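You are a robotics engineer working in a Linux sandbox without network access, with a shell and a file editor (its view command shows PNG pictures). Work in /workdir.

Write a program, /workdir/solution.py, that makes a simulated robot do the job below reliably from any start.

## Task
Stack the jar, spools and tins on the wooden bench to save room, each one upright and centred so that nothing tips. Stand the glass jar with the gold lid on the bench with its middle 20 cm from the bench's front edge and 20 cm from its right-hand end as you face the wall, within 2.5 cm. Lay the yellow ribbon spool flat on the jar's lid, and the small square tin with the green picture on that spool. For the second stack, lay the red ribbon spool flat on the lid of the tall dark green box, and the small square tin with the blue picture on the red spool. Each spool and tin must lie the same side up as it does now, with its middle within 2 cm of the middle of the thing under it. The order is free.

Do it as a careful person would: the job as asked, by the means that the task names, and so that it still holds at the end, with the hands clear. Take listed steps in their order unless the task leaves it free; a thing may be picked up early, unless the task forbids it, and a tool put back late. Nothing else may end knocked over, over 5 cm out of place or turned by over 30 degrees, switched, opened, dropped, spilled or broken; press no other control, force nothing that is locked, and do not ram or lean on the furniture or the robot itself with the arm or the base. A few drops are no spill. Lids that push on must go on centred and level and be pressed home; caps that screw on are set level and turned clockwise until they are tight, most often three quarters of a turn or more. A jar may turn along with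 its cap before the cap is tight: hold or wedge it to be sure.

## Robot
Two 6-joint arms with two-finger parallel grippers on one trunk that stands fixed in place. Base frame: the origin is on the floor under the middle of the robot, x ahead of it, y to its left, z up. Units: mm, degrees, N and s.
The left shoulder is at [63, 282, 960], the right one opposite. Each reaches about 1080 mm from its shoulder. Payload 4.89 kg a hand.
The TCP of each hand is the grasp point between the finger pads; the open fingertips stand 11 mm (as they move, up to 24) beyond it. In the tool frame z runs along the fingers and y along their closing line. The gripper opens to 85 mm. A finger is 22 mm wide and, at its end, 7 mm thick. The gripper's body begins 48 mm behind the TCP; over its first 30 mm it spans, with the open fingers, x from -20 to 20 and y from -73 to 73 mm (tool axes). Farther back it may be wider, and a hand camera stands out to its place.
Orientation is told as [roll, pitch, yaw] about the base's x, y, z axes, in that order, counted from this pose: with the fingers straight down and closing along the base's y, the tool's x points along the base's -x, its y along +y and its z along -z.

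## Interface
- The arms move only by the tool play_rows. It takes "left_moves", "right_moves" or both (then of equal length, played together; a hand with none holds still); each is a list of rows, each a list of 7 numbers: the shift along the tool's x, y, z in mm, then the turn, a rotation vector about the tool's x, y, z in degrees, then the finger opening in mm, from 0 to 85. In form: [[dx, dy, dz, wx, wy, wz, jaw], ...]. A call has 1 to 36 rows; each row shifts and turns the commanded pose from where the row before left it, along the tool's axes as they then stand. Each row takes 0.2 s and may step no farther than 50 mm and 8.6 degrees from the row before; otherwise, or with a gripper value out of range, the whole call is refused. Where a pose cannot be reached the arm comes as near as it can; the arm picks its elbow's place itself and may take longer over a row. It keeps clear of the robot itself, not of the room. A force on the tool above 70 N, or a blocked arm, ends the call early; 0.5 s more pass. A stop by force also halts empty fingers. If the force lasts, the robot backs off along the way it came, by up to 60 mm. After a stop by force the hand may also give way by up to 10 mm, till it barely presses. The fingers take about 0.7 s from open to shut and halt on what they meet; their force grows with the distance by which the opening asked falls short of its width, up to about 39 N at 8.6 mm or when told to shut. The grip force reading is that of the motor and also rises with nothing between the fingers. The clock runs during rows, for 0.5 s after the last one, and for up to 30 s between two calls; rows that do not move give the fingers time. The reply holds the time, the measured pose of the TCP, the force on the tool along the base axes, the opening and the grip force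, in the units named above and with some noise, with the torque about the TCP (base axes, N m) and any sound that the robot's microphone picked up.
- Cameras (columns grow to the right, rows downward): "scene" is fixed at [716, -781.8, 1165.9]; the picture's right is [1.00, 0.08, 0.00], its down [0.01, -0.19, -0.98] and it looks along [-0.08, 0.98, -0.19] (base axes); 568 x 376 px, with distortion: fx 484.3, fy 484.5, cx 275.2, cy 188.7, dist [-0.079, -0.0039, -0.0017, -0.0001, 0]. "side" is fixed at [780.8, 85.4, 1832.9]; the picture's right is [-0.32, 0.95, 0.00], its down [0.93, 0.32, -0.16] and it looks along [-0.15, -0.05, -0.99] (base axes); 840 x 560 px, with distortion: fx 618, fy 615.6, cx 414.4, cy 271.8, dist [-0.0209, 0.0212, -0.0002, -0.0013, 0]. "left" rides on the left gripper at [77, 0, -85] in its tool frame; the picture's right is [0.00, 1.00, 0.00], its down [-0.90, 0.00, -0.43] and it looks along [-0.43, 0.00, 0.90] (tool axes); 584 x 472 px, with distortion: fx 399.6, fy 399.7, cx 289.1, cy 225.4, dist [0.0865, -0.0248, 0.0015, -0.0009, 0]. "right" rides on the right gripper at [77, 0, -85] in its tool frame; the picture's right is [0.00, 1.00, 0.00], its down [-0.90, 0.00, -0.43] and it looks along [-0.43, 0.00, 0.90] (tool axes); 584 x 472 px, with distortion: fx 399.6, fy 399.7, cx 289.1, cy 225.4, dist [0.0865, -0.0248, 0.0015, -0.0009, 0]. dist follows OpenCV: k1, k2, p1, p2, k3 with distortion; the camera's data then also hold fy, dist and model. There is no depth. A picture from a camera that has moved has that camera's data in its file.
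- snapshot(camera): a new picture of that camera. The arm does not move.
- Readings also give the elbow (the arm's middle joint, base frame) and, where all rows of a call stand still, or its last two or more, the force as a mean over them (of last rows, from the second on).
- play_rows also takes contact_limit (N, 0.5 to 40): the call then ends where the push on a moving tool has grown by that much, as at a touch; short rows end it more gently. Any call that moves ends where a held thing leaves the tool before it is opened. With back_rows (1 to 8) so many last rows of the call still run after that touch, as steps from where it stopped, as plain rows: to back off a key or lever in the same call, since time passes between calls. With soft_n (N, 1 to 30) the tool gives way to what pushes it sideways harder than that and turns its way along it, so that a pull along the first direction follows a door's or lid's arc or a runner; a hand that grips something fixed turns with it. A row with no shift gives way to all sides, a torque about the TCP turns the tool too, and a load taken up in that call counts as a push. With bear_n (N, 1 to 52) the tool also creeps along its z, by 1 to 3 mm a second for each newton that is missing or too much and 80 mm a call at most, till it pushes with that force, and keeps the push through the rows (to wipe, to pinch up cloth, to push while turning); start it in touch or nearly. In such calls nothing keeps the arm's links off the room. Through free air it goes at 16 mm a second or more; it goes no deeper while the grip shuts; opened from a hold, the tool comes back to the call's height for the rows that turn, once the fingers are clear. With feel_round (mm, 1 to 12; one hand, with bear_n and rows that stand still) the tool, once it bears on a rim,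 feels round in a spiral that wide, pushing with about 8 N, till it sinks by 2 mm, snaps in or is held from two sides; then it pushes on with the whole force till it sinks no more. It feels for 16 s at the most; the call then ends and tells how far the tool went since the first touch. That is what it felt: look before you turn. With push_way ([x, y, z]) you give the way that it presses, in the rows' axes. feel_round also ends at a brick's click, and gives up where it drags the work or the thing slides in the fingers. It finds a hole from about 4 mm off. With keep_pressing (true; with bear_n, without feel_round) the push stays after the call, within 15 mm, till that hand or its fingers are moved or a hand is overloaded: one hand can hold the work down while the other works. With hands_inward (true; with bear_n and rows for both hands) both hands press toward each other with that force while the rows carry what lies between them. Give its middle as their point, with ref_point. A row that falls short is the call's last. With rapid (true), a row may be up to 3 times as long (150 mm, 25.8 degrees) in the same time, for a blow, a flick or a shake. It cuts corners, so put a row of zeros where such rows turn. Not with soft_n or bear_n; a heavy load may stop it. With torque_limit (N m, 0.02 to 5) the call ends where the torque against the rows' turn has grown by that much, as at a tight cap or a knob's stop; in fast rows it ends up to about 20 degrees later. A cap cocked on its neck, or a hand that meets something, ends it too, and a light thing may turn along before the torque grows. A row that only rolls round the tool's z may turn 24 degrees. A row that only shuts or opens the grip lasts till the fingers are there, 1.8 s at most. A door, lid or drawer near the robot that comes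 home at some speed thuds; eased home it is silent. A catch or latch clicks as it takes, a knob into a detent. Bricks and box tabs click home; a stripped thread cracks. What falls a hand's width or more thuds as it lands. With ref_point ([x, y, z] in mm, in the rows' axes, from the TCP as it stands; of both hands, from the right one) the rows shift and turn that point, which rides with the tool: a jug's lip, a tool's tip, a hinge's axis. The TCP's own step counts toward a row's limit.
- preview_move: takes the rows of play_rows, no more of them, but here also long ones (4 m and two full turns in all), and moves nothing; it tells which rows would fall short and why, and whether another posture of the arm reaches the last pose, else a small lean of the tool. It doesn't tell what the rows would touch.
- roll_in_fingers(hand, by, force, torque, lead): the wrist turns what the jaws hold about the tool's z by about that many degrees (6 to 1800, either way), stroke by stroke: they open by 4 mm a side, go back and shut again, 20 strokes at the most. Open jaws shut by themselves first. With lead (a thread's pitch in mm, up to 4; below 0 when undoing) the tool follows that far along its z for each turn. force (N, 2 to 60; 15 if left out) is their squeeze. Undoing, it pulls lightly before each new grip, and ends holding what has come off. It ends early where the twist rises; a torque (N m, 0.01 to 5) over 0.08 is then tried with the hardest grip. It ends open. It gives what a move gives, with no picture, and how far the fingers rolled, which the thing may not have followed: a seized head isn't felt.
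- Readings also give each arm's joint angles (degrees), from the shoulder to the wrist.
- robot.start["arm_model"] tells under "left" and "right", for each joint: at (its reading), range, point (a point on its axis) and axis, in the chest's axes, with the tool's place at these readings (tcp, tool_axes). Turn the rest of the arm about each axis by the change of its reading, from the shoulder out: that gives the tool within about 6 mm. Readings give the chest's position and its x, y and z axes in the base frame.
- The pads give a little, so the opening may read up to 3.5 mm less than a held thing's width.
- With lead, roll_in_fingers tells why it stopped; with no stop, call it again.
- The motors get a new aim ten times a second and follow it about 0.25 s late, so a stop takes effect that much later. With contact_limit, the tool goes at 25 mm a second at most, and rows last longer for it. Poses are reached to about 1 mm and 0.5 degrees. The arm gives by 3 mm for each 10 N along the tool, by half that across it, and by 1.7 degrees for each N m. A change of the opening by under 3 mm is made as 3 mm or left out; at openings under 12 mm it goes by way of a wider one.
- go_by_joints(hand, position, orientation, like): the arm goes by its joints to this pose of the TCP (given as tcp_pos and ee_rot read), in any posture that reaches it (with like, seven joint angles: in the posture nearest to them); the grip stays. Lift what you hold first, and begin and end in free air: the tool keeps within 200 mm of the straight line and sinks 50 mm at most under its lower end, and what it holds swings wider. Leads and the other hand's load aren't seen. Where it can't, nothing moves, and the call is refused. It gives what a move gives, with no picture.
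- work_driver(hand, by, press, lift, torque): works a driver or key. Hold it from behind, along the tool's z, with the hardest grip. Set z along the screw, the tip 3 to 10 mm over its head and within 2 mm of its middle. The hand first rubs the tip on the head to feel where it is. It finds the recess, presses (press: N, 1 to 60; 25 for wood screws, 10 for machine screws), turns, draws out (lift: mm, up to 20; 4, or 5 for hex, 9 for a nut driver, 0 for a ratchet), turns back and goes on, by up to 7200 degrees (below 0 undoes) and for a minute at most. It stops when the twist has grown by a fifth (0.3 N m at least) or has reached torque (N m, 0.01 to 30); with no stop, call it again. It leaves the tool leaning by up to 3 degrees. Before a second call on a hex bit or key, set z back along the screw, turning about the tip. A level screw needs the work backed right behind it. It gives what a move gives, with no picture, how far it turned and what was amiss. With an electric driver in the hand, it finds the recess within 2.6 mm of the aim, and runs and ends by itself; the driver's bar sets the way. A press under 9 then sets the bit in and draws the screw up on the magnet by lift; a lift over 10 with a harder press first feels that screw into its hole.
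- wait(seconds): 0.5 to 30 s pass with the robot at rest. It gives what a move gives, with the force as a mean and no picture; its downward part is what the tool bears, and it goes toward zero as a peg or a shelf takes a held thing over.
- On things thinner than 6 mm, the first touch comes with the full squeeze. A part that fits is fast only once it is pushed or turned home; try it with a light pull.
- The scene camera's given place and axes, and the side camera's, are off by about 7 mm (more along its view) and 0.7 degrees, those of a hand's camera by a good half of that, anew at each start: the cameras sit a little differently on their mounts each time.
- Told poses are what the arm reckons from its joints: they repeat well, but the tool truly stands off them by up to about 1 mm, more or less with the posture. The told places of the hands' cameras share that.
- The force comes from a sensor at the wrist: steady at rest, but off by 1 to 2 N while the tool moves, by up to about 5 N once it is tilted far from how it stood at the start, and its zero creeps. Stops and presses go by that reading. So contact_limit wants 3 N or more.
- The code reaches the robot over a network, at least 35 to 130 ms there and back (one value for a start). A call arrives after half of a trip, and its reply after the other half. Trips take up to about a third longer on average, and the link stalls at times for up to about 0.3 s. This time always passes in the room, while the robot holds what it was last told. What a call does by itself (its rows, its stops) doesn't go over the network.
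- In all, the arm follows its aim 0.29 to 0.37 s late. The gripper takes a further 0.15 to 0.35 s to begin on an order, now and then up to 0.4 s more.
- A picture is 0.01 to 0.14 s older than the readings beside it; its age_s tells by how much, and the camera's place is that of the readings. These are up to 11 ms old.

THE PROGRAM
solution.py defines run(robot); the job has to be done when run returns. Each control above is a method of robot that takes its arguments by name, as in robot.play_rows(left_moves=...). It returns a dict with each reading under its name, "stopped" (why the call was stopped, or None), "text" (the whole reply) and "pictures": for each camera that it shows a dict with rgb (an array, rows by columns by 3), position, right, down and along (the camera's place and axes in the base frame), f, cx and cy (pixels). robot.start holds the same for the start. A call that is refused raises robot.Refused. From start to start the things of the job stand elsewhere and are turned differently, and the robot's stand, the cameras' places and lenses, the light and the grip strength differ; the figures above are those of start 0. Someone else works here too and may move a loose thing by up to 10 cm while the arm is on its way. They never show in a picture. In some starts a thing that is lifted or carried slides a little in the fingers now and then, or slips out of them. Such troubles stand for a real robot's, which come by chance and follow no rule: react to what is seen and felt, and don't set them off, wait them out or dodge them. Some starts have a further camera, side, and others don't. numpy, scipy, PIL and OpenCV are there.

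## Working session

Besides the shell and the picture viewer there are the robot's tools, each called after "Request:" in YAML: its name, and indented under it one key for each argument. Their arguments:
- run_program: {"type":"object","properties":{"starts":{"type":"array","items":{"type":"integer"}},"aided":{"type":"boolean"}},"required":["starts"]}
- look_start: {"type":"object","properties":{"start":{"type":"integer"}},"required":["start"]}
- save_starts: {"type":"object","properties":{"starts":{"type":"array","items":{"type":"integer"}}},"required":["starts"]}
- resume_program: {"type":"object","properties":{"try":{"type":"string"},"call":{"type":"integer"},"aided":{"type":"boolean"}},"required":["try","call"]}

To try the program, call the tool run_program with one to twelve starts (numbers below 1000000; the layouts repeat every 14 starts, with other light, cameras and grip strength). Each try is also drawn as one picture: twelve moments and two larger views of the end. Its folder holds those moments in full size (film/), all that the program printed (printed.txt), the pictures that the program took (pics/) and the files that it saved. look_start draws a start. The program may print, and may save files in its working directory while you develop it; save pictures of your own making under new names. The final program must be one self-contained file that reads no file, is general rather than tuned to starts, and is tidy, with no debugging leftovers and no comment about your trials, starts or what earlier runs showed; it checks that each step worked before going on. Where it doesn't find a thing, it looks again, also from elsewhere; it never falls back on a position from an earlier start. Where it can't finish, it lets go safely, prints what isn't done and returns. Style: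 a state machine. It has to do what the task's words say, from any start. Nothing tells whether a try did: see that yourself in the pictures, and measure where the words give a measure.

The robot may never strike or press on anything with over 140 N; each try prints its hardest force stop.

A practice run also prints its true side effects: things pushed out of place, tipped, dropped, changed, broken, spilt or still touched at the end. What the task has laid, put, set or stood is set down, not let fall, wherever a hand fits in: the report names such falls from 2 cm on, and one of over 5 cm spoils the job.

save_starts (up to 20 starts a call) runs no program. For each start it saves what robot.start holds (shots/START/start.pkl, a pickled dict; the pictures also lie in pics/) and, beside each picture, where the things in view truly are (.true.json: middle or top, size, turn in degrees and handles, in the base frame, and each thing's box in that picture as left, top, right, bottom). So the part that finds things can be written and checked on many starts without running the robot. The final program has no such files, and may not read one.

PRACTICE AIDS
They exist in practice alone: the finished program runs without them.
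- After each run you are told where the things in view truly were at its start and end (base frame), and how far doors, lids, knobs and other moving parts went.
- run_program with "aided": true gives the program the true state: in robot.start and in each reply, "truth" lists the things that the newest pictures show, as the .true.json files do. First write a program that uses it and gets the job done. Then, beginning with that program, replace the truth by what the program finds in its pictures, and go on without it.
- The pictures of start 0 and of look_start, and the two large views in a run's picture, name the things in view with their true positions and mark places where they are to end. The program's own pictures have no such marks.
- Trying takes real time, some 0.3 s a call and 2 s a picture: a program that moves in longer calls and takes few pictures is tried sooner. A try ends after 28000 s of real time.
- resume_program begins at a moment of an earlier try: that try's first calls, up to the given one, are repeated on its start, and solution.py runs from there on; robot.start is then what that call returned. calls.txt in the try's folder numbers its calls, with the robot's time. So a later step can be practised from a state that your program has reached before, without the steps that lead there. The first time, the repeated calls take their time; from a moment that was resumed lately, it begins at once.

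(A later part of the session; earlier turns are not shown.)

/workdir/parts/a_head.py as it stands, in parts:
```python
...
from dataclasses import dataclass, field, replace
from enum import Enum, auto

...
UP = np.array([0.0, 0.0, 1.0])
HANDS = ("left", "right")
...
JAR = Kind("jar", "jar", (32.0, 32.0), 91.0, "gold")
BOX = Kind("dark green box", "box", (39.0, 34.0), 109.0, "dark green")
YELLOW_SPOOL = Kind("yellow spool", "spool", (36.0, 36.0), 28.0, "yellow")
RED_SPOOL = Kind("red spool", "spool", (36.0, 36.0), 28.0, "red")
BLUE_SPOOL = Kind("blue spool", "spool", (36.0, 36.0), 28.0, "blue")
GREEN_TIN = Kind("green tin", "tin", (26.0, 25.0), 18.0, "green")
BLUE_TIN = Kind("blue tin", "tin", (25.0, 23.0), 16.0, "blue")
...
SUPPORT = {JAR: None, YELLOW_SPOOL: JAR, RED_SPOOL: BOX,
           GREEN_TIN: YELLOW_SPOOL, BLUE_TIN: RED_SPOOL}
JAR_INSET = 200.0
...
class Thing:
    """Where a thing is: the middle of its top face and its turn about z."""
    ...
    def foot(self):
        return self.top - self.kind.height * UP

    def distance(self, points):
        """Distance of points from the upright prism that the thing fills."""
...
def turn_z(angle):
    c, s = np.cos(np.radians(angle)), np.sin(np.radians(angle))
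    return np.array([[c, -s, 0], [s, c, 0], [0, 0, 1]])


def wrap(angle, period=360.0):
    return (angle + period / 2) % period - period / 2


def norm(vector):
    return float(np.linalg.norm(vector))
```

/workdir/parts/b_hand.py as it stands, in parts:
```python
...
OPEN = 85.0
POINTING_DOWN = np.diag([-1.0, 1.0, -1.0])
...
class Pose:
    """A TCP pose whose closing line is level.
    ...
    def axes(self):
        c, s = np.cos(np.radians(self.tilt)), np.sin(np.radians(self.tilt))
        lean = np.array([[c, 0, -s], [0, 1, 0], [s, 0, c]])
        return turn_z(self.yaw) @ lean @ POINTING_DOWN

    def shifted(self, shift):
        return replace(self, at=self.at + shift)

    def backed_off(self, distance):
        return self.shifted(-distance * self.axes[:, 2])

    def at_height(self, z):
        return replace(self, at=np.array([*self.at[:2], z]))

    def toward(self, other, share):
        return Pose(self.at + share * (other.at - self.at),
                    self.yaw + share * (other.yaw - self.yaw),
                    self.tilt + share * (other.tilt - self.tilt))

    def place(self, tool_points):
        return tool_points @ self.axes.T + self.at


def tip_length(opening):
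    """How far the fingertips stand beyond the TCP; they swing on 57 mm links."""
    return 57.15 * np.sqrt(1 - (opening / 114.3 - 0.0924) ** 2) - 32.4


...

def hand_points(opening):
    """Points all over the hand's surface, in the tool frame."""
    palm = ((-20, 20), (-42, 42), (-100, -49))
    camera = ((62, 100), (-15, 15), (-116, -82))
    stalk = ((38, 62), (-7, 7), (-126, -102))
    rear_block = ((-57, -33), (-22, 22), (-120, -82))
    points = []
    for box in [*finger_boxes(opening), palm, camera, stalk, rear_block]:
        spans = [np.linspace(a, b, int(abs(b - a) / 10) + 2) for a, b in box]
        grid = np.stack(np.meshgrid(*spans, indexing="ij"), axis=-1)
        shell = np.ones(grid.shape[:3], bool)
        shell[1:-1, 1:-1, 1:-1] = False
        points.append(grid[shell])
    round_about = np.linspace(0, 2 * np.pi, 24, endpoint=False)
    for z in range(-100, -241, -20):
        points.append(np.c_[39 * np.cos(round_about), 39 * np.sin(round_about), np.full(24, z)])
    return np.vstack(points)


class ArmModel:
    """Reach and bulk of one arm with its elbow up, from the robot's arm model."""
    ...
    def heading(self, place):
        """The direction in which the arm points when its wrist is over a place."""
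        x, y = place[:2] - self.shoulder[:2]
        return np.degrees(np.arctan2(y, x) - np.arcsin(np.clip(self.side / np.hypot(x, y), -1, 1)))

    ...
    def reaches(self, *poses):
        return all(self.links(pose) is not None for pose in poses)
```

```bash
cd /workdir; cat > parts/e_plan.py <<'E'
# ------------------------------------------------------------------ planning

TILTS = (0, 8, 15, 22, 30, 38, -8, -15, -22, -30, -38)
FINGER_ROOM = 2.0       # between the fingertips and the surface under the thing
LEAST_CLEARANCE = 2.5
EASY_CLEARANCE = 18.0
FAR_LOOK = 110.0        # how far the hand stands back for its first look
CARRY_HEIGHT = 45.0     # least height of a carried thing over the bench


@dataclass
class Scene:
    """What is known about the bench and the things on it."""
    level: float = 0.0
    corner: np.ndarray = None      # front right corner of the bench
    bench_yaw: float = 0.0
    things: dict = field(default_factory=dict)
    clutter: list = field(default_factory=list)

    def bench_point(self, from_front, from_right):
        offset = turn_z(self.bench_yaw)[:2, :2] @ [from_front, from_right]
        return np.array([*(self.corner + offset), self.level])

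    def goal(self, kind):
        """Where the middle of a thing's underside belongs."""
        if SUPPORT[kind] is None:
            return self.bench_point(JAR_INSET, JAR_INSET)
        return self.things[SUPPORT[kind]].top

    def obstacles(self, *left_out):
        return [thing for thing in [*self.things.values(), *self.clutter]
                if thing.kind not in left_out]


@dataclass
class Move:
    """One planned pick and place."""
    kind: Kind
    hand: str
    opening: float
    grasp: Pose
    release: Pose
    cost: float


def grip_width(thing, yaw):
    """The thing's width along the closing line of a hand with this heading."""
    if thing.kind.is_round:
        return 2 * thing.kind.half[0]
    return 2 * float(np.abs(turn_z(yaw - thing.yaw)[:2, 1]) @ thing.kind.half)


def grip_pose(kind, foot, width, yaw, tilt):
    """The pose that holds a thing by its middle when its underside is at foot."""
    pose = Pose(np.array(foot, float), yaw, tilt)
    if kind.shape == "jar":
        return pose.shifted(58 * UP)
    tip_height = FINGER_ROOM + 11 * abs(np.sin(np.radians(tilt)))
    crossing = (tip_height + kind.height) / 2
    beyond = (crossing - tip_height) / np.cos(np.radians(tilt))
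    return pose.shifted(crossing * UP).backed_off(tip_length(width) - beyond)


def outline_points(thing):
    """Points round a thing's upright sides."""
    about = np.linspace(0, 2 * np.pi, 32, endpoint=False)
    ring = np.c_[np.cos(about), np.sin(about)]
    if not thing.kind.is_round:
        ring /= np.abs(ring).max(axis=1, keepdims=True)
    ring = np.c_[ring * thing.kind.half, np.zeros(len(ring))] @ turn_z(thing.yaw).T
    return np.vstack([thing.foot + ring, thing.top + ring])


def clearance(arm, pose, points, obstacles):
    """Least distance of the arm, and of points that ride on its tool, from the obstacles."""
    links = arm.links(pose)
    if links is None:
        return -np.inf
    placed = pose.place(points)
    least = 100.0
    for thing in obstacles:
        least = min(least, thing.distance(links).min() - arm.LINK_RADIUS)
        if norm(thing.xy - pose.at[:2]) < 320:
            least = min(least, thing.distance(placed).min())
    return least


def safe_height(scene, kind, pose, foot):
    """The pose raised till the held thing passes over all others."""
    tallest = max(thing.top[2] for thing in scene.obstacles(kind))
    return pose.shifted(max(tallest + 25 - foot[2], 25) * UP)


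def support_look(release):
    """The pose from which the camera sees the support past the held thing."""
    return release.backed_off(FAR_LOOK).shifted(-28 * release.axes[:, 0])


def pose_cost(arm, pose, others, points, obstacles):
    """How awkward it is to work at a pose, coming and going by the others."""
    if not arm.reaches(pose, *others):
        return np.inf
    room = clearance(arm, pose, points, obstacles)
    if room < LEAST_CLEARANCE:
        return np.inf
    for other in others:
        for share in (0.3, 0.6, 1.0):
            room = min(room, clearance(arm, pose.toward(other, share), points, obstacles))
    if room < LEAST_CLEARANCE:
        return np.inf
    tight = max(EASY_CLEARANCE - room, 0)
    return tight ** 2 / 4 + abs(pose.yaw - arm.heading(pose.at)) / 15


def release_options(scene, arm, kind, foot, width, opening, tilt):
    """(cost, pose) of each heading with which a thing can be set down at foot."""
    points = hand_points(opening)
    obstacles = [thing for thing in scene.obstacles(kind) if thing.distance(foot[None])[0] > 10]
    options = []
    for turn in range(-160, 161, 20):
        pose = grip_pose(kind, foot, width, arm.heading(foot) + turn, tilt)
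        others = [support_look(pose), pose.backed_off(FAR_LOOK), safe_height(scene, kind, pose, foot)]
        cost = pose_cost(arm, pose, others, points, obstacles)
        if np.isfinite(cost):
            options.append((cost, pose))
    return options


def grasp_headings(arm, thing):
    """(extra cost, heading) of the ways to close on a thing."""
    ahead = arm.heading(thing.top)
    if thing.kind.is_round:
        return [(0, ahead + turn) for turn in range(-165, 166, 15)]
    ways = [(0, 0), (0, 180), (30, 90), (30, 270)]
    return [(cost, ahead + wrap(thing.yaw + turn - ahead)) for cost, turn in ways]


def plan_move(scene, arms, kind, foot):
    """The least awkward way to take a thing and set it down at foot, or None."""
    thing = scene.things[kind]
    obstacles = [other for other in scene.obstacles(kind) if other.top[2] > thing.foot[2] + 5]
    best = None
    for hand, arm in arms.items():
        for tilt in TILTS:
            tilt_cost = (tilt / 10) ** 2 + abs(tilt) / 10
            releases = {}
            for extra, yaw in grasp_headings(arm, thing):
                if best and tilt_cost + extra >= best.cost:
                    continue
                width = grip_width(thing, yaw)
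                opening = min(OPEN, round(width + 16))
                grasp = grip_pose(kind, thing.foot, width, yaw, tilt)
                others = [grasp.backed_off(FAR_LOOK), safe_height(scene, kind, grasp, thing.foot)]
                cost = tilt_cost + extra + pose_cost(arm, grasp, others, hand_points(opening), obstacles)
                if not np.isfinite(cost) or (best and cost >= best.cost):
                    continue
                if opening not in releases:
                    releases[opening] = release_options(scene, arm, kind, foot, width, opening, tilt)
                for release_cost, release in releases[opening]:
                    total = cost + release_cost + abs(release.yaw - yaw) / 40
                    if best is None or total < best.cost:
                        best = Move(kind, hand, opening, grasp, release, total)
    return best


def plan_route(scene, arm, start, goal, points, left_out=()):
    """Waypoints up, across and down, as low as the things in the way allow."""
    obstacles = scene.obstacles(*left_out)
    lowest = min(start.place(points)[:, 2].min() - start.at[2], goal.place(points)[:, 2].min() - goal.at[2])
    floor = scene.level + CARRY_HEIGHT - lowest
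    steps = int(max(norm(goal.at - start.at) / 20, abs(goal.yaw - start.yaw) / 10)) + 2
    for z in np.arange(floor, floor + 220, 12):
        first = start.at_height(max(z, start.at[2]))
        last = goal.at_height(max(z, goal.at[2]))
        if all(clearance(arm, first.toward(last, share), points, obstacles) >= EASY_CLEARANCE
               for share in np.linspace(0, 1, steps)):
            return [first, last, goal]
    return None


E
sed -i 's/^def hand_points(opening):/@lru_cache(maxsize=None)\ndef hand_points(opening):/' parts/b_hand.py
sed -i 's/^from enum import Enum, auto/from enum import Enum, auto\nfrom functools import lru_cache/' parts/a_head.py
cat > plantest.py <<'E'
import pickle, json, sys, time
exec(''.join(open(f'parts/{p}.py').read() for p in ('a_head','b_hand','e_plan')))
RED={0:(662,183),1:(876,401),2:(715,495),3:(854,368),4:(772,123),5:(672,170),6:(712,194),7:(702,173),8:(844,3),9:(683,93),10:(705,180),11:(662,183),12:(726,214),13:(730,109)}
def true_scene(s):
    th={}
    for c in ('scene','left','right','side'):
        try:
            for t in json.load(open(f'shots/{s}/pics/000_{c}.true.json'))['things']:
                if 'centre' in t: th[(t['name'],tuple(t['centre']))]=t
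        except FileNotFoundError: pass
    sc=Scene(level=850.)
    box=[t for t in th.values() if t['name']=='candle box lid'][0]['centre']
    sc.corner=np.array([box[0]-250,box[1]-600.])
    for t in th.values():
        c=t['centre']; k=None
        if t['name']=='tack jar': k=JAR
        if t['name']=='candle box lid': k=BOX
        if t['name']=='pill box': k=GREEN_TIN if t['size'][0]>51 else BLUE_TIN
        if t['name']=='ribbon spool':
            k=RED_SPOOL if norm(np.array(c[:2])-RED[s%14])<3 else BLUE_SPOOL if norm(np.array(c[:2])-sc.corner-[100,830])<3 else YELLOW_SPOOL
        if k: sc.things[k]=Thing(k,np.array([c[0],c[1],850+k.height]),t['yaw'])
    return sc
if __name__=='__main__':
  for s in range(14):
    d=pickle.load(open(f'shots/{s}/start.pkl','rb')); arms={h:ArmModel(h,d) for h in HANDS}
    sc=true_scene(s); out=[]; t0=time.time()
    for k in SUPPORT:
        g=sc.goal(k); m=plan_move(sc,arms,k,g)
        if m:
            room=clearance(arms[m.hand],m.grasp,hand_points(m.opening),sc.obstacles(k))
            out.append(f'{k.name[:8]}:{m.hand[0]} y{m.grasp.yaw:.0f}>{m.release.yaw:.0f} t{m.grasp.tilt} o{m.opening:.0f} c{m.cost:.0f} r{room:.0f}')
        else: out.append(k.name+' NONE')
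        sc.things[k]=Thing(k,g+k.height*UP)
    print(s,' | '.join(out),round(time.time()-t0,1))
E
python3 plantest.py
```

```text
0 jar:r y27>4 t8 o80 c2 r42 | yellow s:r y21>4 t15 o85 c4 r32 | red spoo:l y-10>-8 t8 o85 c1 r61 | green ti:r y1>4 t0 o66 c1 r69 | blue tin:l y-9>-8 t15 o62 c4 r37 2.8
1 jar:r y28>4 t8 o80 c2 r49 | yellow s:r y15>4 t0 o85 c0 r40 | red spoo:l y8>-8 t8 o85 c2 r59 | green ti:r y51>4 t15 o68 c37 r67 | blue tin:l y-26>-8 t15 o62 c6 r28 2.7
2 jar:r y28>4 t8 o80 c2 r37 | yellow s:r y13>4 t0 o85 c0 r33 | red spoo:l y48>-8 t8 o85 c5 r19 | green ti:r y63>4 t22 o66 c11 r31 | blue tin:l y-111>-8 t15 o62 c14 r47 2.7
3 jar:r y25>0 t0 o80 c1 r44 | yellow s:r y15>0 t0 o85 c0 r83 | red spoo:l y6>-11 t15 o85 c4 r45 | green ti:r y39>0 t15 o66 c6 r27 | blue tin:l y-74>-11 t15 o62 c10 r27 2.9
4 jar:r y21>-3 t0 o80 c1 r32 | yellow s:r y5>-3 t0 o85 c0 r38 | red spoo:l y-13>-15 t15 o85 c4 r29 | green ti:r y-15>-3 t0 o66 c2 r62 | blue tin:l y-46>-15 t30 o62 c36 r9 1.9
5 jar:r y24>0 t8 o80 c2 r44 | yellow s:r y20>0 t0 o85 c0 r93 | red spoo:l y-11>-11 t15 o85 c4 r80 | green ti:r y17>-60 t-8 o66 c34 r8 | blue tin:l y-6>-11 t15 o62 c4 r51 3.2
6 jar:r y27>4 t15 o80 c4 r44 | yellow s:r y27>4 t8 o85 c2 r44 | red spoo:l y-8>-8 t15 o85 c4 r92 | green ti:r y0>4 t15 o68 c35 r23 | blue tin:l y-18>-8 t22 o62 c9 r29 3.5
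7 jar:r y25>0 t0 o80 c1 r44 | yellow s:r y14>0 t0 o85 c0 r99 | red spoo:l y-10>-11 t15 o85 c4 r65 | green ti:r y27>0 t0 o66 c2 r66 | blue tin:l y-88>-11 t15 o62 c11 r30 3.4
8 jar:r y27>0 t0 o80 c1 r49 | yellow s:r y15>0 t0 o85 c0 r100 | red spoo:l y26>-11 t15 o85 c8 r21 | green ti:r y-25>0 t8 o66 c4 r17 | blue tin:l y-108>-11 t30 o62 c27 r13 3.5
9 jar:r y22>-3 t0 o80 c1 r34 | yellow s:r y17>-3 t0 o85 c1 r85 | red spoo:l y-17>-15 t15 o85 c4 r100 | green ti:r y12>-3 t8 o66 c3 r16 | blue tin:l y-26>-15 t15 o62 c6 r42 4.0
10 jar:r y24>0 t8 o80 c2 r40 | yellow s:r y13>0 t8 o85 c2 r77 | red spoo:l y-9>-11 t22 o85 c7 r79 | green ti:r y21>0 t22 o66 c8 r17 | blue tin:l y-6>-11 t22 o62 c8 r37 3.8
11 jar:r y34>-3 t8 o80 c3 r22 | yellow s:r y7>-3 t0 o85 c0 r58 | red spoo:l y-10>-15 t15 o85 c4 r37 | green ti:r y-14>-3 t0 o66 c2 r21 | blue tin:l y-86>-15 t22 o62 c14 r19 2.1
12 jar:r y28>4 t8 o80 c2 r36 | yellow s:r y15>4 t0 o85 c0 r73 | red spoo:l y-6>-8 t8 o85 c1 r61 | green ti:r y-82>4 t15 o66 c12 r22 | blue tin:l y-83>-8 t15 o62 c12 r21 3.2
13 jar:r y22>-3 t0 o80 c1 r24 | yellow s:r y21>-3 t0 o85 c1 r98 | red spoo:l y-14>-15 t15 o85 c4 r66 | green ti:r y11>-3 t0 o66 c1 r56 | blue tin:l y28>-15 t15 o62 c6 r51 3.0
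```

```bash
cd /workdir; cat > parts/f_motion.py <<'E'
# -------------------------------------------------------------------- motion

ROWS_PER_CALL = 36


def read_axes(reading, hand):
    turn = Rotation.from_euler("xyz", reading[f"{hand}_ee_rot"], degrees=True)
    return turn.as_matrix() @ POINTING_DOWN


class Arms:
    """Moves the arms and keeps their latest readings."""

    def __init__(self, robot):
        self.robot = robot
        self.reading = robot.start
        self.models = {hand: ArmModel(hand, robot.start) for hand in HANDS}
        self.jaw = dict.fromkeys(HANDS, OPEN)
        self.yaw = dict.fromkeys(HANDS, 0.0)

    def place(self, hand):
        return np.array(self.reading[f"{hand}_tcp_pos"], float)

    def axes(self, hand):
        return read_axes(self.reading, hand)

    def gap(self, hand):
        return self.reading[f"{hand}_finger_gap"]

    def pose(self, hand):
        axes = self.axes(hand)
        yaw = np.degrees(np.arctan2(-axes[0, 1], axes[1, 1]))
        tilt = np.degrees(np.arctan2(-axes[2, 0], -axes[2, 2]))
        return Pose(self.place(hand), self.yaw[hand] + wrap(yaw - self.yaw[hand]), tilt)

    def rows(self, hand, poses):
        """The rows that lead from the measured pose through these poses."""
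        at, axes = self.place(hand), self.axes(hand)
        rows = []
        for pose in poses:
            turn = Rotation.from_matrix(axes.T @ pose.axes).as_rotvec(degrees=True)
            rows.append([float(value) for value in (*(pose.at - at) @ axes, *turn, self.jaw[hand])])
            at, axes = pose.at, pose.axes
        return rows

    def play(self, paths, **options):
        """Plays each hand's poses, one a row. Tells whether the last was reached."""
        count = max(len(poses) for poses in paths.values())
        paths = {hand: poses + poses[-1:] * (count - len(poses)) for hand, poses in paths.items()}
        for first in range(0, count, ROWS_PER_CALL):
            part = {hand: poses[first:first + ROWS_PER_CALL] for hand, poses in paths.items()}
            moves = {f"{hand}_moves": self.rows(hand, poses) for hand, poses in part.items()}
            self.reading = self.robot.play_rows(**moves, **options)
            for hand, poses in part.items():
                self.yaw[hand] = min(poses, key=lambda pose: norm(pose.at - self.place(hand))
                                     + norm(pose.axes - self.axes(hand)) * 100).yaw
            if self.reading["stopped"]:
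                return False
        return all(norm(poses[-1].at - self.place(hand)) < 6 for hand, poses in paths.items())

    def eased(self, hand, waypoints, step):
        """Poses through the waypoints that slow down toward each of them."""
        poses, start = [], self.pose(hand)
        for goal in waypoints:
            turn = np.hypot(goal.yaw - start.yaw, goal.tilt - start.tilt)
            length = max(norm(goal.at - start.at) / step, turn / 7.5)
            if length > 0.02 or goal is waypoints[-1]:
                count = int(1.5 * length) + 1
                shares = np.arange(1, count + 1) / count
                poses += [start.toward(goal, s * s * (3 - 2 * s)) for s in shares]
                start = goal
        return poses

    def go(self, hand, *waypoints, step=45.0):
        return self.play({hand: self.eased(hand, waypoints, step)})

    def go_both(self, routes):
        return self.play({hand: self.eased(hand, route, 45.0) for hand, route in routes.items()})

    def feel_toward(self, hand, goal, step, force):
        """Goes straight to a pose unless something is touched. Tells whether it was."""
        start = self.pose(hand)
        count = int(norm(goal.at - start.at) / step) + 1
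        poses = [start.toward(goal, (row + 1) / count) for row in range(count)]
        self.play({hand: poses}, contact_limit=force)
        return bool(self.reading["stopped"])

    def set_jaw(self, hand, opening):
        self.jaw[hand] = float(opening)
        self.reading = self.robot.play_rows(**{f"{hand}_moves": [[0.0] * 6 + [self.jaw[hand]]]})


E
cat > aided.py <<'E'
import pickle
def run(robot):
    A=Arms(robot); shots=[]; sc=Scene(level=850.); T={}
    def classify(t):
        n=t['name']
        if n=='tack jar': return JAR
        if n=='candle box lid': return BOX
        if n=='pill box': return GREEN_TIN if t['size'][0]>51 else BLUE_TIN
        if n=='ribbon spool':
            sp=[k for k in (RED_SPOOL,YELLOW_SPOOL,BLUE_SPOOL) if k in T]
            c=np.array(t['centre'])
            if len(sp)==3:
                if held[0] in sp and norm(c-A.place(held[1]))<25: return held[0]
                return min(sp,key=lambda k:norm(np.array(T[k]['centre'])-c))
            if min(norm(c[:2]-np.array(r)) for r in REDS)<1.5: return RED_SPOOL
            return BLUE_SPOOL if int(c[0]) in(720,770) and int(c[1]) in (300,350,400) else YELLOW_SPOOL
    REDS=[(662,183),(876,401),(715,495),(854,368),(772,123),(672,170),(712,194),(702,173),(844,3),(683,93),(705,180),(726,214),(730,109)]
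    held=[None,None]
    def absorb(r,tag):
        for t in r.get('truth') or []:
            k=classify(t)
            if not k: continue
            if k in T and k is not held[0] and norm(np.array(t['centre'])-T[k]['centre'])>3: print('   MOVED',k.name,T[k]['centre'],'->',t['centre'],t['yaw'],t['tilt'],'at',tag,A.reading['time_s'],A.place('left'),A.place('right'))
            T[k]=t
            z=t['foot_top_z'][0] if k is not BOX else 850
            sc.things[k]=Thing(k,np.array([*t['centre'][:2],z+k.height]),t['yaw'])
    def snap(h,tag):
        r=robot.snapshot(camera=h); absorb(r,tag)
        shots.append(dict(tag=tag,hand=h,pic=r['pictures'][h],reading={k:v for k,v in A.reading.items() if k not in('pictures','arm_model','truth','text')},truth={k.name:dict(t) for k,t in T.items()},seen=r['truth']))
    def note(tag,h,k):
        absorb(A.reading,tag); t=T[k]
        rel=(np.array(t['centre'])-A.place(h))@A.axes(h)
        print(f'  {tag:9s} t{A.reading["time_s"]} gap {A.gap(h)} F {A.reading[h+"_force"]} rel {rel.round(1)} c {t["centre"]} tilt {t["tilt"]} yaw {t["yaw"]}',(A.reading['stopped'] or '')[:150],[l for l in A.reading['text'].split('\n') if 'hear' in l or 'sound' in l or 'micro' in l])
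    absorb(robot.start,'start')
    P=lambda x,y,z,yaw=0,tilt=0: Pose(np.array([x,y,z],float),yaw,tilt)
    for l,r in [(P(660,150,1200,-10),P(720,-400,1200,-35)),(P(640,420,1220,0),P(680,-80,1200,10)),(P(700,300,1240,-25,-8),P(620,-260,1200,0))]:
        A.go_both({'left':[l],'right':[r]}); snap('left','survey'); snap('right','survey')
    box=T[BOX]['centre']; sc.corner=np.array([box[0]-250,box[1]-600.])
    REST={'left':P(480,480,1150),'right':P(480,-480,1150)}
    A.go_both({h:[REST[h]] for h in HANDS})
    last=None
    def travel(h,goal,pts,left_out=(),step=45):
        route=plan_route(sc,A.models[h],A.pose(h),goal,pts,left_out)
        if route is None: print('no route'); route=[goal]
        return A.go(h,*route,step=step)
    for k in SUPPORT:
      for attempt in range(4):
        m=plan_move(sc,A.models,k,sc.goal(k))
        if m is None: print('no plan',k.name); break
        h=m.hand; print(k.name,h,m.grasp,m.release,m.opening)
        if last and last!=h: A.jaw[last]=OPEN; travel(last,REST[last],hand_points(OPEN))
        last=h; A.jaw[h]=m.opening; was=sc.things[k].top.copy()
        travel(h,m.grasp.backed_off(FAR_LOOK),hand_points(m.opening)); snap(h,'far '+k.name)
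        if norm(sc.things[k].top-was)>2: continue
        A.go(h,m.grasp.backed_off(k.height+14 if k is not JAR else 62)); snap(h,'near '+k.name)
        if norm(sc.things[k].top-was)>2: A.go(h,m.grasp.backed_off(FAR_LOOK)); continue
        A.feel_toward(h,m.grasp,5,6); snap(h,'at '+k.name); note('at',h,k)
        if norm(sc.things[k].top-was)>2: A.go(h,m.grasp.backed_off(FAR_LOOK)); continue
        held[:]=k,h
        A.set_jaw(h,0); note('shut',h,k)
        pts=np.vstack([hand_points(m.opening),(outline_points(sc.things[k])-A.place(h))@A.axes(h)])
        A.go(h,A.pose(h).shifted(15*UP),step=10); snap(h,'lifted '+k.name); note('lifted',h,k)
        def lost():
            if A.gap(h)<30:
                print('   LOST'); held[0]=None; A.jaw[h]=OPEN; snap(h,'lost'); A.go(h,A.pose(h).at_height(1080)); snap(h,'lost'); snap('scene','lost'); note('lost',h,k); return True
        if lost(): continue
        travel(h,support_look(m.release) if k is not JAR else m.release.shifted(45*UP),pts,(k,),30); snap(h,'support '+k.name); note('carried',h,k)
        if lost(): continue
        off=sc.goal(k)-sc.things[k].foot
        tgt=A.pose(h).shifted(off)
        A.go(h,tgt.shifted(14*UP),step=25); snap(h,'over '+k.name); note('over',h,k)
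        if lost(): continue
        A.feel_toward(h,tgt.shifted(-10*UP),1.5,4); note('touch',h,k); print('     dz',(A.place(h)-tgt.at).round(1))
        A.set_jaw(h,m.opening); snap(h,'opened '+k.name); note('opened',h,k)
        held[0]=None
        A.go(h,A.pose(h).backed_off(FAR_LOOK),step=25); snap(h,'placed '+k.name); note('placed',h,k)
        break
    A.jaw[last]=OPEN; travel(last,REST[last],hand_points(OPEN))
    for h,k in (('right',JAR),('left',BOX)):
        g=sc.things[k].top; A.go(h,P(g[0]-170,g[1],1180)); snap(h,'final'); A.go(h,REST[h])
    for k in SUPPORT: print('RESULT',k.name,(sc.things[k].foot-sc.goal(k)).round(1),T[k]['tilt'])
    for s in shots: s['pic']=dict(s['pic']); s['pic']['rgb']=cv2.imencode('.png',np.ascontiguousarray(s['pic']['rgb']))[1]
    pickle.dump(shots,open('shots.pkl','wb'))
E
cat parts/a_head.py parts/b_hand.py parts/e_plan.py parts/f_motion.py aided.py > solution.py; df -h /workdir | tail -1
```

```text
/dev/vda        252G  1.6G   80G   2% /
```

Request:
run_program:
  starts: [0,1]
  aided: true

```text
start 0: the program ran to its end; ended at 174 s after 110 calls; force stops 0; side effects: none; picture: runs/004_start0/film.png
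truly, at the start (base frame, mm): tack jar middle [743.0, 86.0, 894.0], turned 61.0 degrees; ribbon spool middle [852.0, 32.0, 864.0], turned -177.0 degrees; pill box middle [798.0, -55.0, 855.0], turned 1.0 degrees; ribbon spool middle [662.0, 183.0, 864.0], turned -6.0 degrees; candle box lid middle [870.0, 170.0, 949.0], turned 180.0 degrees; pill box middle [766.0, 210.0, 855.0], turned 171.0 degrees; ribbon spool middle [720.0, 400.0, 864.0], turned 180.0 degrees; lid middle [743.0, 86.0, 934.0], turned 61.0 degrees
truly, at the end (base frame, mm): tack jar middle [820.0, -231.0, 894.0], turned 38.0 degrees; ribbon spool middle [821.0, -231.0, 955.0], turned 166.0 degrees; pill box middle [821.0, -231.0, 975.0], turned 4.0 degrees; ribbon spool middle [870.0, 170.0, 973.0], turned -4.0 degrees; candle box lid middle [870.0, 170.0, 949.0], turned 180.0 degrees; pill box middle [870.0, 170.0, 992.0], turned 172.0 degrees; ribbon spool middle [720.0, 400.0, 864.0], turned 180.0 degrees
truly, parts that move: blue pill box lid turns from 0 (shut) to 115 (open) degrees: -0 at the start, -0 to -0 on the way, -0 at the end; green pill box lid turns from 0 (shut) to 115 (open) degrees: -0 at the start, -0 to -0 on the way, -0 at the end; pink mirror compact lid turns from 0 (shut) to 115 (open) degrees: -0 at the start, -0 to -0 on the way, -0 at the end; steel frame pin slides from 0 (shut) to 8 (open) mm: 0 at the start, 0 to 0 on the way, 0 at the end; hanger plate slides from 0 (shut) to 8 (open) mm: -0 at the start, -0 to -0 on the way, -0 at the end; tool drawer slides from 0 (shut) to 360 (open) mm: 0 at the start, 0 to 0 on the way, 0 at the end; brass nail slides from 0 (shut) to 15 (open) mm: 0 at the start, 0 to 0 on the way, 0 at the end; turntable switch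 turns from -10 (shut) to 10 (open) degrees: -10 at the start, -10 to -10 on the way, -10 at the end
 0.3  0.4 17.5] c [798.0, -55.0, 855.0] tilt 0 yaw 1.0  []
  shut      t112.2 gap 50.0 F [0.1, 0.0, 2.8] rel [ 0.4 -0.2 18.7] c [798.0, -55.0, 855.0] tilt 0 yaw 1.0  []
  lifted    t113.6 gap 50.0 F [0.0, 0.0, -0.7] rel [ 0.2  0.2 18.6] c [798.0, -55.0, 869.0] tilt 0 yaw 1.0  []
  carried   t117.7 gap 50.0 F [-0.1, 0.4, -0.9] rel [ 0.5  0.6 18.4] c [849.0, -228.0, 1084.0] tilt 0 yaw 4.0  []
  over      t120.0 gap 50.0 F [0.2, -0.1, -0.2] rel [ 0.1  0.1 18.5] c [821.0, -231.0, 988.0] tilt 0 yaw 4.0  []
  touch     t123.5 gap 50.0 F [-0.4, -0.4, 1.1] rel [-0.5  0.5 17.8] c [822.0, -231.0, 975.0] tilt 0 yaw 4.0 stopped in row 14 (right hand): the force on the tool changed by as much as was asked; the commanded pose now lies on the row's line, as far along as  []
     dz [0.  0.  0.4]
  opened    t124.8 gap 65.9 F [-0.1, -0.1, 0.2] rel [ 0.4  0.5 17.8] c [821.0, -231.0, 975.0] tilt 0 yaw 4.0  []
  placed    t127.1 gap 65.9 F [0.4, 0.1, -0.4] rel [-1.000e-01  5.000e-01  1.273e+02] c [821.0, -231.0, 975.0] tilt 0 yaw 4.0  []
blue tin left Pose(at=array([761.86886153, 210.65430806, 876.03330599]), yaw=np.float64(-8.999999999999986), tilt=15) Pose(at=array([ 865.85855537,  170.58554291, 1013.03330599]), yaw=np.float64(-8.047489298952852), tilt=15) 62
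  at        t139.0 gap 62.4 F [-0.3, 0.0, 0.7] rel [ 1.7 -0.3 21.4] c [766.0, 210.0, 855.0] tilt 0 yaw 171.0  []
  shut      t141.3 gap 45.9 F [-0.5, 0.4, 0.5] rel [ 1.6 -0.3 21.5] c [766.0, 210.0, 855.0] tilt 0 yaw 171.0  []
  lifted    t142.7 gap 45.9 F [0.2, -0.1, -1.0] rel [ 1.7 -0.2 21.3] c [766.0, 210.0, 870.0] tilt 0 yaw 171.0  []
  carried   t146.8 gap 45.9 F [-0.4, 0.1, -0.6] rel [ 1.4 -0.3 22.1] c [868.0, 169.0, 1105.0] tilt 0 yaw 172.0  []
  over      t148.9 gap 45.9 F [0.1, -0.1, -0.4] rel [ 1.2 -0.8 21.9] c [870.0, 170.0, 1006.0] tilt 0 yaw 172.0  []
  touch     t152.4 gap 45.9 F [-0.1, 0.1, 1.3] rel [ 1.4 -0.6 22.1] c [870.0, 170.0, 991.0] tilt 0 yaw 172.0 stopped in row 14 (left hand): the force on the tool changed by as much as was asked; the commanded pose now lies on the row's line, as far along as t []
     dz [ 0.2  0.3 -1. ]
  opened    t154.0 gap 62.1 F [0.0, -0.4, 0.0] rel [ 1.2 -0.6 21.4] c [870.0, 170.0, 992.0] tilt 0 yaw 172.0  []
  placed    t156.3 gap 62.1 F [0.3, -0.1, -0.9] rel [  0.2  -0.2 131. ] c [870.0, 170.0, 992.0] tilt 0 yaw 172.0  []
RESULT jar [ 0. -1.  0.] 0
RESULT yellow spool [1. 0. 0.] 0
RESULT red spool [0. 0. 0.] 0
RESULT green tin [0. 0. 0.] 0
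RESULT blue tin [0. 0. 0.] 0

start 1: the program ran to its end; ended at 186 s after 117 calls; force stops 0; side effects: none; picture: runs/004_start1/film.png
truly, at the start (base frame, mm): tack jar middle [750.0, 100.0, 894.0], turned 180.0 degrees; wrapping bench top [1015.0, 370.0, 850.0], turned 180.0 degrees; ribbon spool middle [763.0, -93.0, 864.0], turned -90.0 degrees; pill box middle [843.0, 32.0, 855.0], turned 141.0 degrees; ribbon spool middle [876.0, 401.0, 864.0], turned 11.0 degrees; candle box lid middle [870.0, 170.0, 949.0], turned 180.0 degrees; pill box middle [773.0, 308.0, 855.0], turned -26.0 degrees; lid middle [750.0, 100.0, 934.0], turned 180.0 degrees; ribbon spool middle [720.0, 400.0, 864.0], turned 180.0 degrees; blue pill box lid middle [773.0, 308.0, 863.0], turned to -0.0 degrees (shut 0.0, open 115.0); spare tack middle [747.0, 106.0, 861.0], turned -22.0 degrees; spare tack middle [743.0, 97.0, 861.0], turned 9.0 degrees; spare tack middle [737.0, 87.0, 861.0], turned -177.0 degrees; spare tack middle [763.0, 113.0, 861.0], turned -53.0 degrees; spare tack middle [757.0, 103.0, 861.0], turned 71.0 degrees; spare tack middle [753.0, 93.0, 861.0], turned 40.0 degrees
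truly, at the end (base frame, mm): tack jar middle [820.0, -230.0, 894.0], turned 156.0 degrees; wrapping bench top [1015.0, 370.0, 850.0], turned 180.0 degrees; ribbon spool middle [820.0, -230.0, 955.0], turned -101.0 degrees; pill box middle [820.0, -230.0, 975.0], turned -176.0 degrees; ribbon spool middle [870.0, 170.0, 973.0], turned -5.0 degrees; candle box lid middle [870.0, 170.0, 949.0], turned 180.0 degrees; pill box middle [871.0, 170.0, 992.0], turned -8.0 degrees; ribbon spool middle [720.0, 400.0, 864.0], turned 180.0 degrees
truly, parts that move: blue pill box lid turns from 0 (shut) to 115 (open) degrees: -0 at the start, -0 to -0 on the way, -0 at the end; green pill box lid turns from 0 (shut) to 115 (open) degrees: -0 at the start, -0 to -0 on the way, 0 at the end; pink mirror compact lid turns from 0 (shut) to 115 (open) degrees: -0 at the start, -0 to -0 on the way, -0 at the end; tool drawer slides from 0 (shut) to 360 (open) mm: 0 at the start, 0 to 0 on the way, 0 at the end; turntable switch turns from -10 (shut) to 10 (open) degrees: -10 at the start, -10 to -10 on the way, -10 at the end; dowel peg slides from 0 (shut) to 16 (open) mm: 0 at the start, 0 to 0 on the way, 0 at the end; black nail slides from 0 (shut) to 21 (open) mm: 0 at the start, 0 to 0 on the way, 0 at the end; steel nail slides from 0 (shut) to 18 (open) mm: 0 at the start, 0 to 0 on the way, 0 at the end
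8.3] c [767.0, 30.0, 855.0] tilt 0 yaw 136.0  []
  shut      t122.8 gap 49.9 F [-0.6, 0.2, 0.1] rel [-0.6 -0.5 18.2] c [766.0, 29.0, 855.0] tilt 0 yaw 136.0  []
  lifted    t124.2 gap 49.9 F [0.0, 0.1, -1.0] rel [-0.6 -0.  18.3] c [767.0, 30.0, 870.0] tilt 0 yaw 136.0  []
  carried   t129.2 gap 49.9 F [-0.7, 0.2, -0.6] rel [-0.9  0.  17.6] c [849.0, -229.0, 1084.0] tilt 0 yaw -176.0  []
  over      t131.4 gap 49.9 F [0.3, -0.1, -0.4] rel [-0.3 -0.5 18. ] c [820.0, -230.0, 989.0] tilt 0 yaw -176.0  []
  touch     t134.7 gap 49.9 F [-0.8, 0.7, 1.7] rel [-0.4 -0.4 17.6] c [820.0, -230.0, 975.0] tilt 0 yaw -176.0 stopped in row 13 (right hand): the force on the tool changed by as much as was asked; the commanded pose now lies on the row's line, as far along as  []
     dz [0.4 0.5 0. ]
  opened    t136.1 gap 65.9 F [-0.1, 0.3, 0.3] rel [-0.4 -0.3 17.6] c [820.0, -230.0, 975.0] tilt 0 yaw -176.0  []
  placed    t138.5 gap 65.9 F [0.1, -0.2, -1.1] rel [1.000e-01 2.000e-01 1.278e+02] c [820.0, -230.0, 975.0] tilt 0 yaw -176.0  []
blue tin left Pose(at=array([769.24067379, 309.8335459 , 876.03330599]), yaw=np.float64(-26.000000000000004), tilt=15) Pose(at=array([ 865.85873356,  170.58680183, 1013.03330599]), yaw=np.float64(-8.064906572900432), tilt=15) 62
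  at        t150.2 gap 62.4 F [-0.3, 0.3, 0.0] rel [ 1.1  0.7 21.5] c [773.0, 308.0, 855.0] tilt 0 yaw -26.0  []
  shut      t152.6 gap 46.1 F [-0.1, 0.5, -0.2] rel [ 1.3  0.2 21.9] c [773.0, 308.0, 855.0] tilt 0 yaw -26.0  []
  lifted    t154.0 gap 46.1 F [0.1, 0.0, -1.1] rel [ 1.3  0.1 21.7] c [773.0, 308.0, 870.0] tilt 0 yaw -26.0  []
  carried   t158.4 gap 46.1 F [-0.6, 0.6, -1.3] rel [ 1.3 -0.5 21.9] c [868.0, 170.0, 1105.0] tilt 0 yaw -8.0  []
  over      t160.6 gap 46.1 F [-0.3, 0.6, -1.0] rel [ 0.7  0.3 22.3] c [872.0, 171.0, 1006.0] tilt 0 yaw -8.0  []
  touch     t164.2 gap 46.1 F [-0.2, -0.2, 1.0] rel [ 1.3 -0.7 22.1] c [871.0, 170.0, 991.0] tilt 0 yaw -8.0 stopped in row 14 (left hand): the force on the tool changed by as much as was asked; the commanded pose now lies on the row's line, as far along as t []
     dz [ 0.9  0.3 -0.8]
  opened    t165.6 gap 62.1 F [-0.6, -0.2, -0.5] rel [ 1.  -0.7 21.2] c [871.0, 170.0, 992.0] tilt 0 yaw -8.0  []
  placed    t168.0 gap 62.1 F [-0.3, 0.0, -0.6] rel [  0.5  -1.1 130.9] c [871.0, 170.0, 992.0] tilt 0 yaw -8.0  []
RESULT jar [0. 0. 0.] 0
RESULT yellow spool [0. 0. 0.] 0
RESULT red spool [0. 0. 0.] 0
RESULT green tin [0. 0. 0.] 0
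RESULT blue tin [1. 0. 0.] 0
```

```bash
cd /workdir; grep -h -E "MOVED|LOST|no route|no plan" runs/004*/printed.txt; sed -i '1a _log=open("log.txt","w")\ndef print(*a):\n    _log.write(" ".join(map(str,a))+"\\n"); _log.flush()' aided.py; cat parts/a_head.py parts/b_hand.py parts/e_plan.py parts/f_motion.py aided.py > solution.py
```

```text
   MOVED green tin [843.0, 32.0, 855.0] -> [783.0, 30.0, 855.0] 136.0 0 at near green tin 107.9 [ 481.6  481.5 1148.6] [836.3  22.9 906.2]
   MOVED green tin [783.0, 30.0, 855.0] -> [767.0, 30.0, 855.0] 136.0 0 at far green tin 114.7 [ 481.7  481.4 1148.6] [771.1  41.8 983.1]
```

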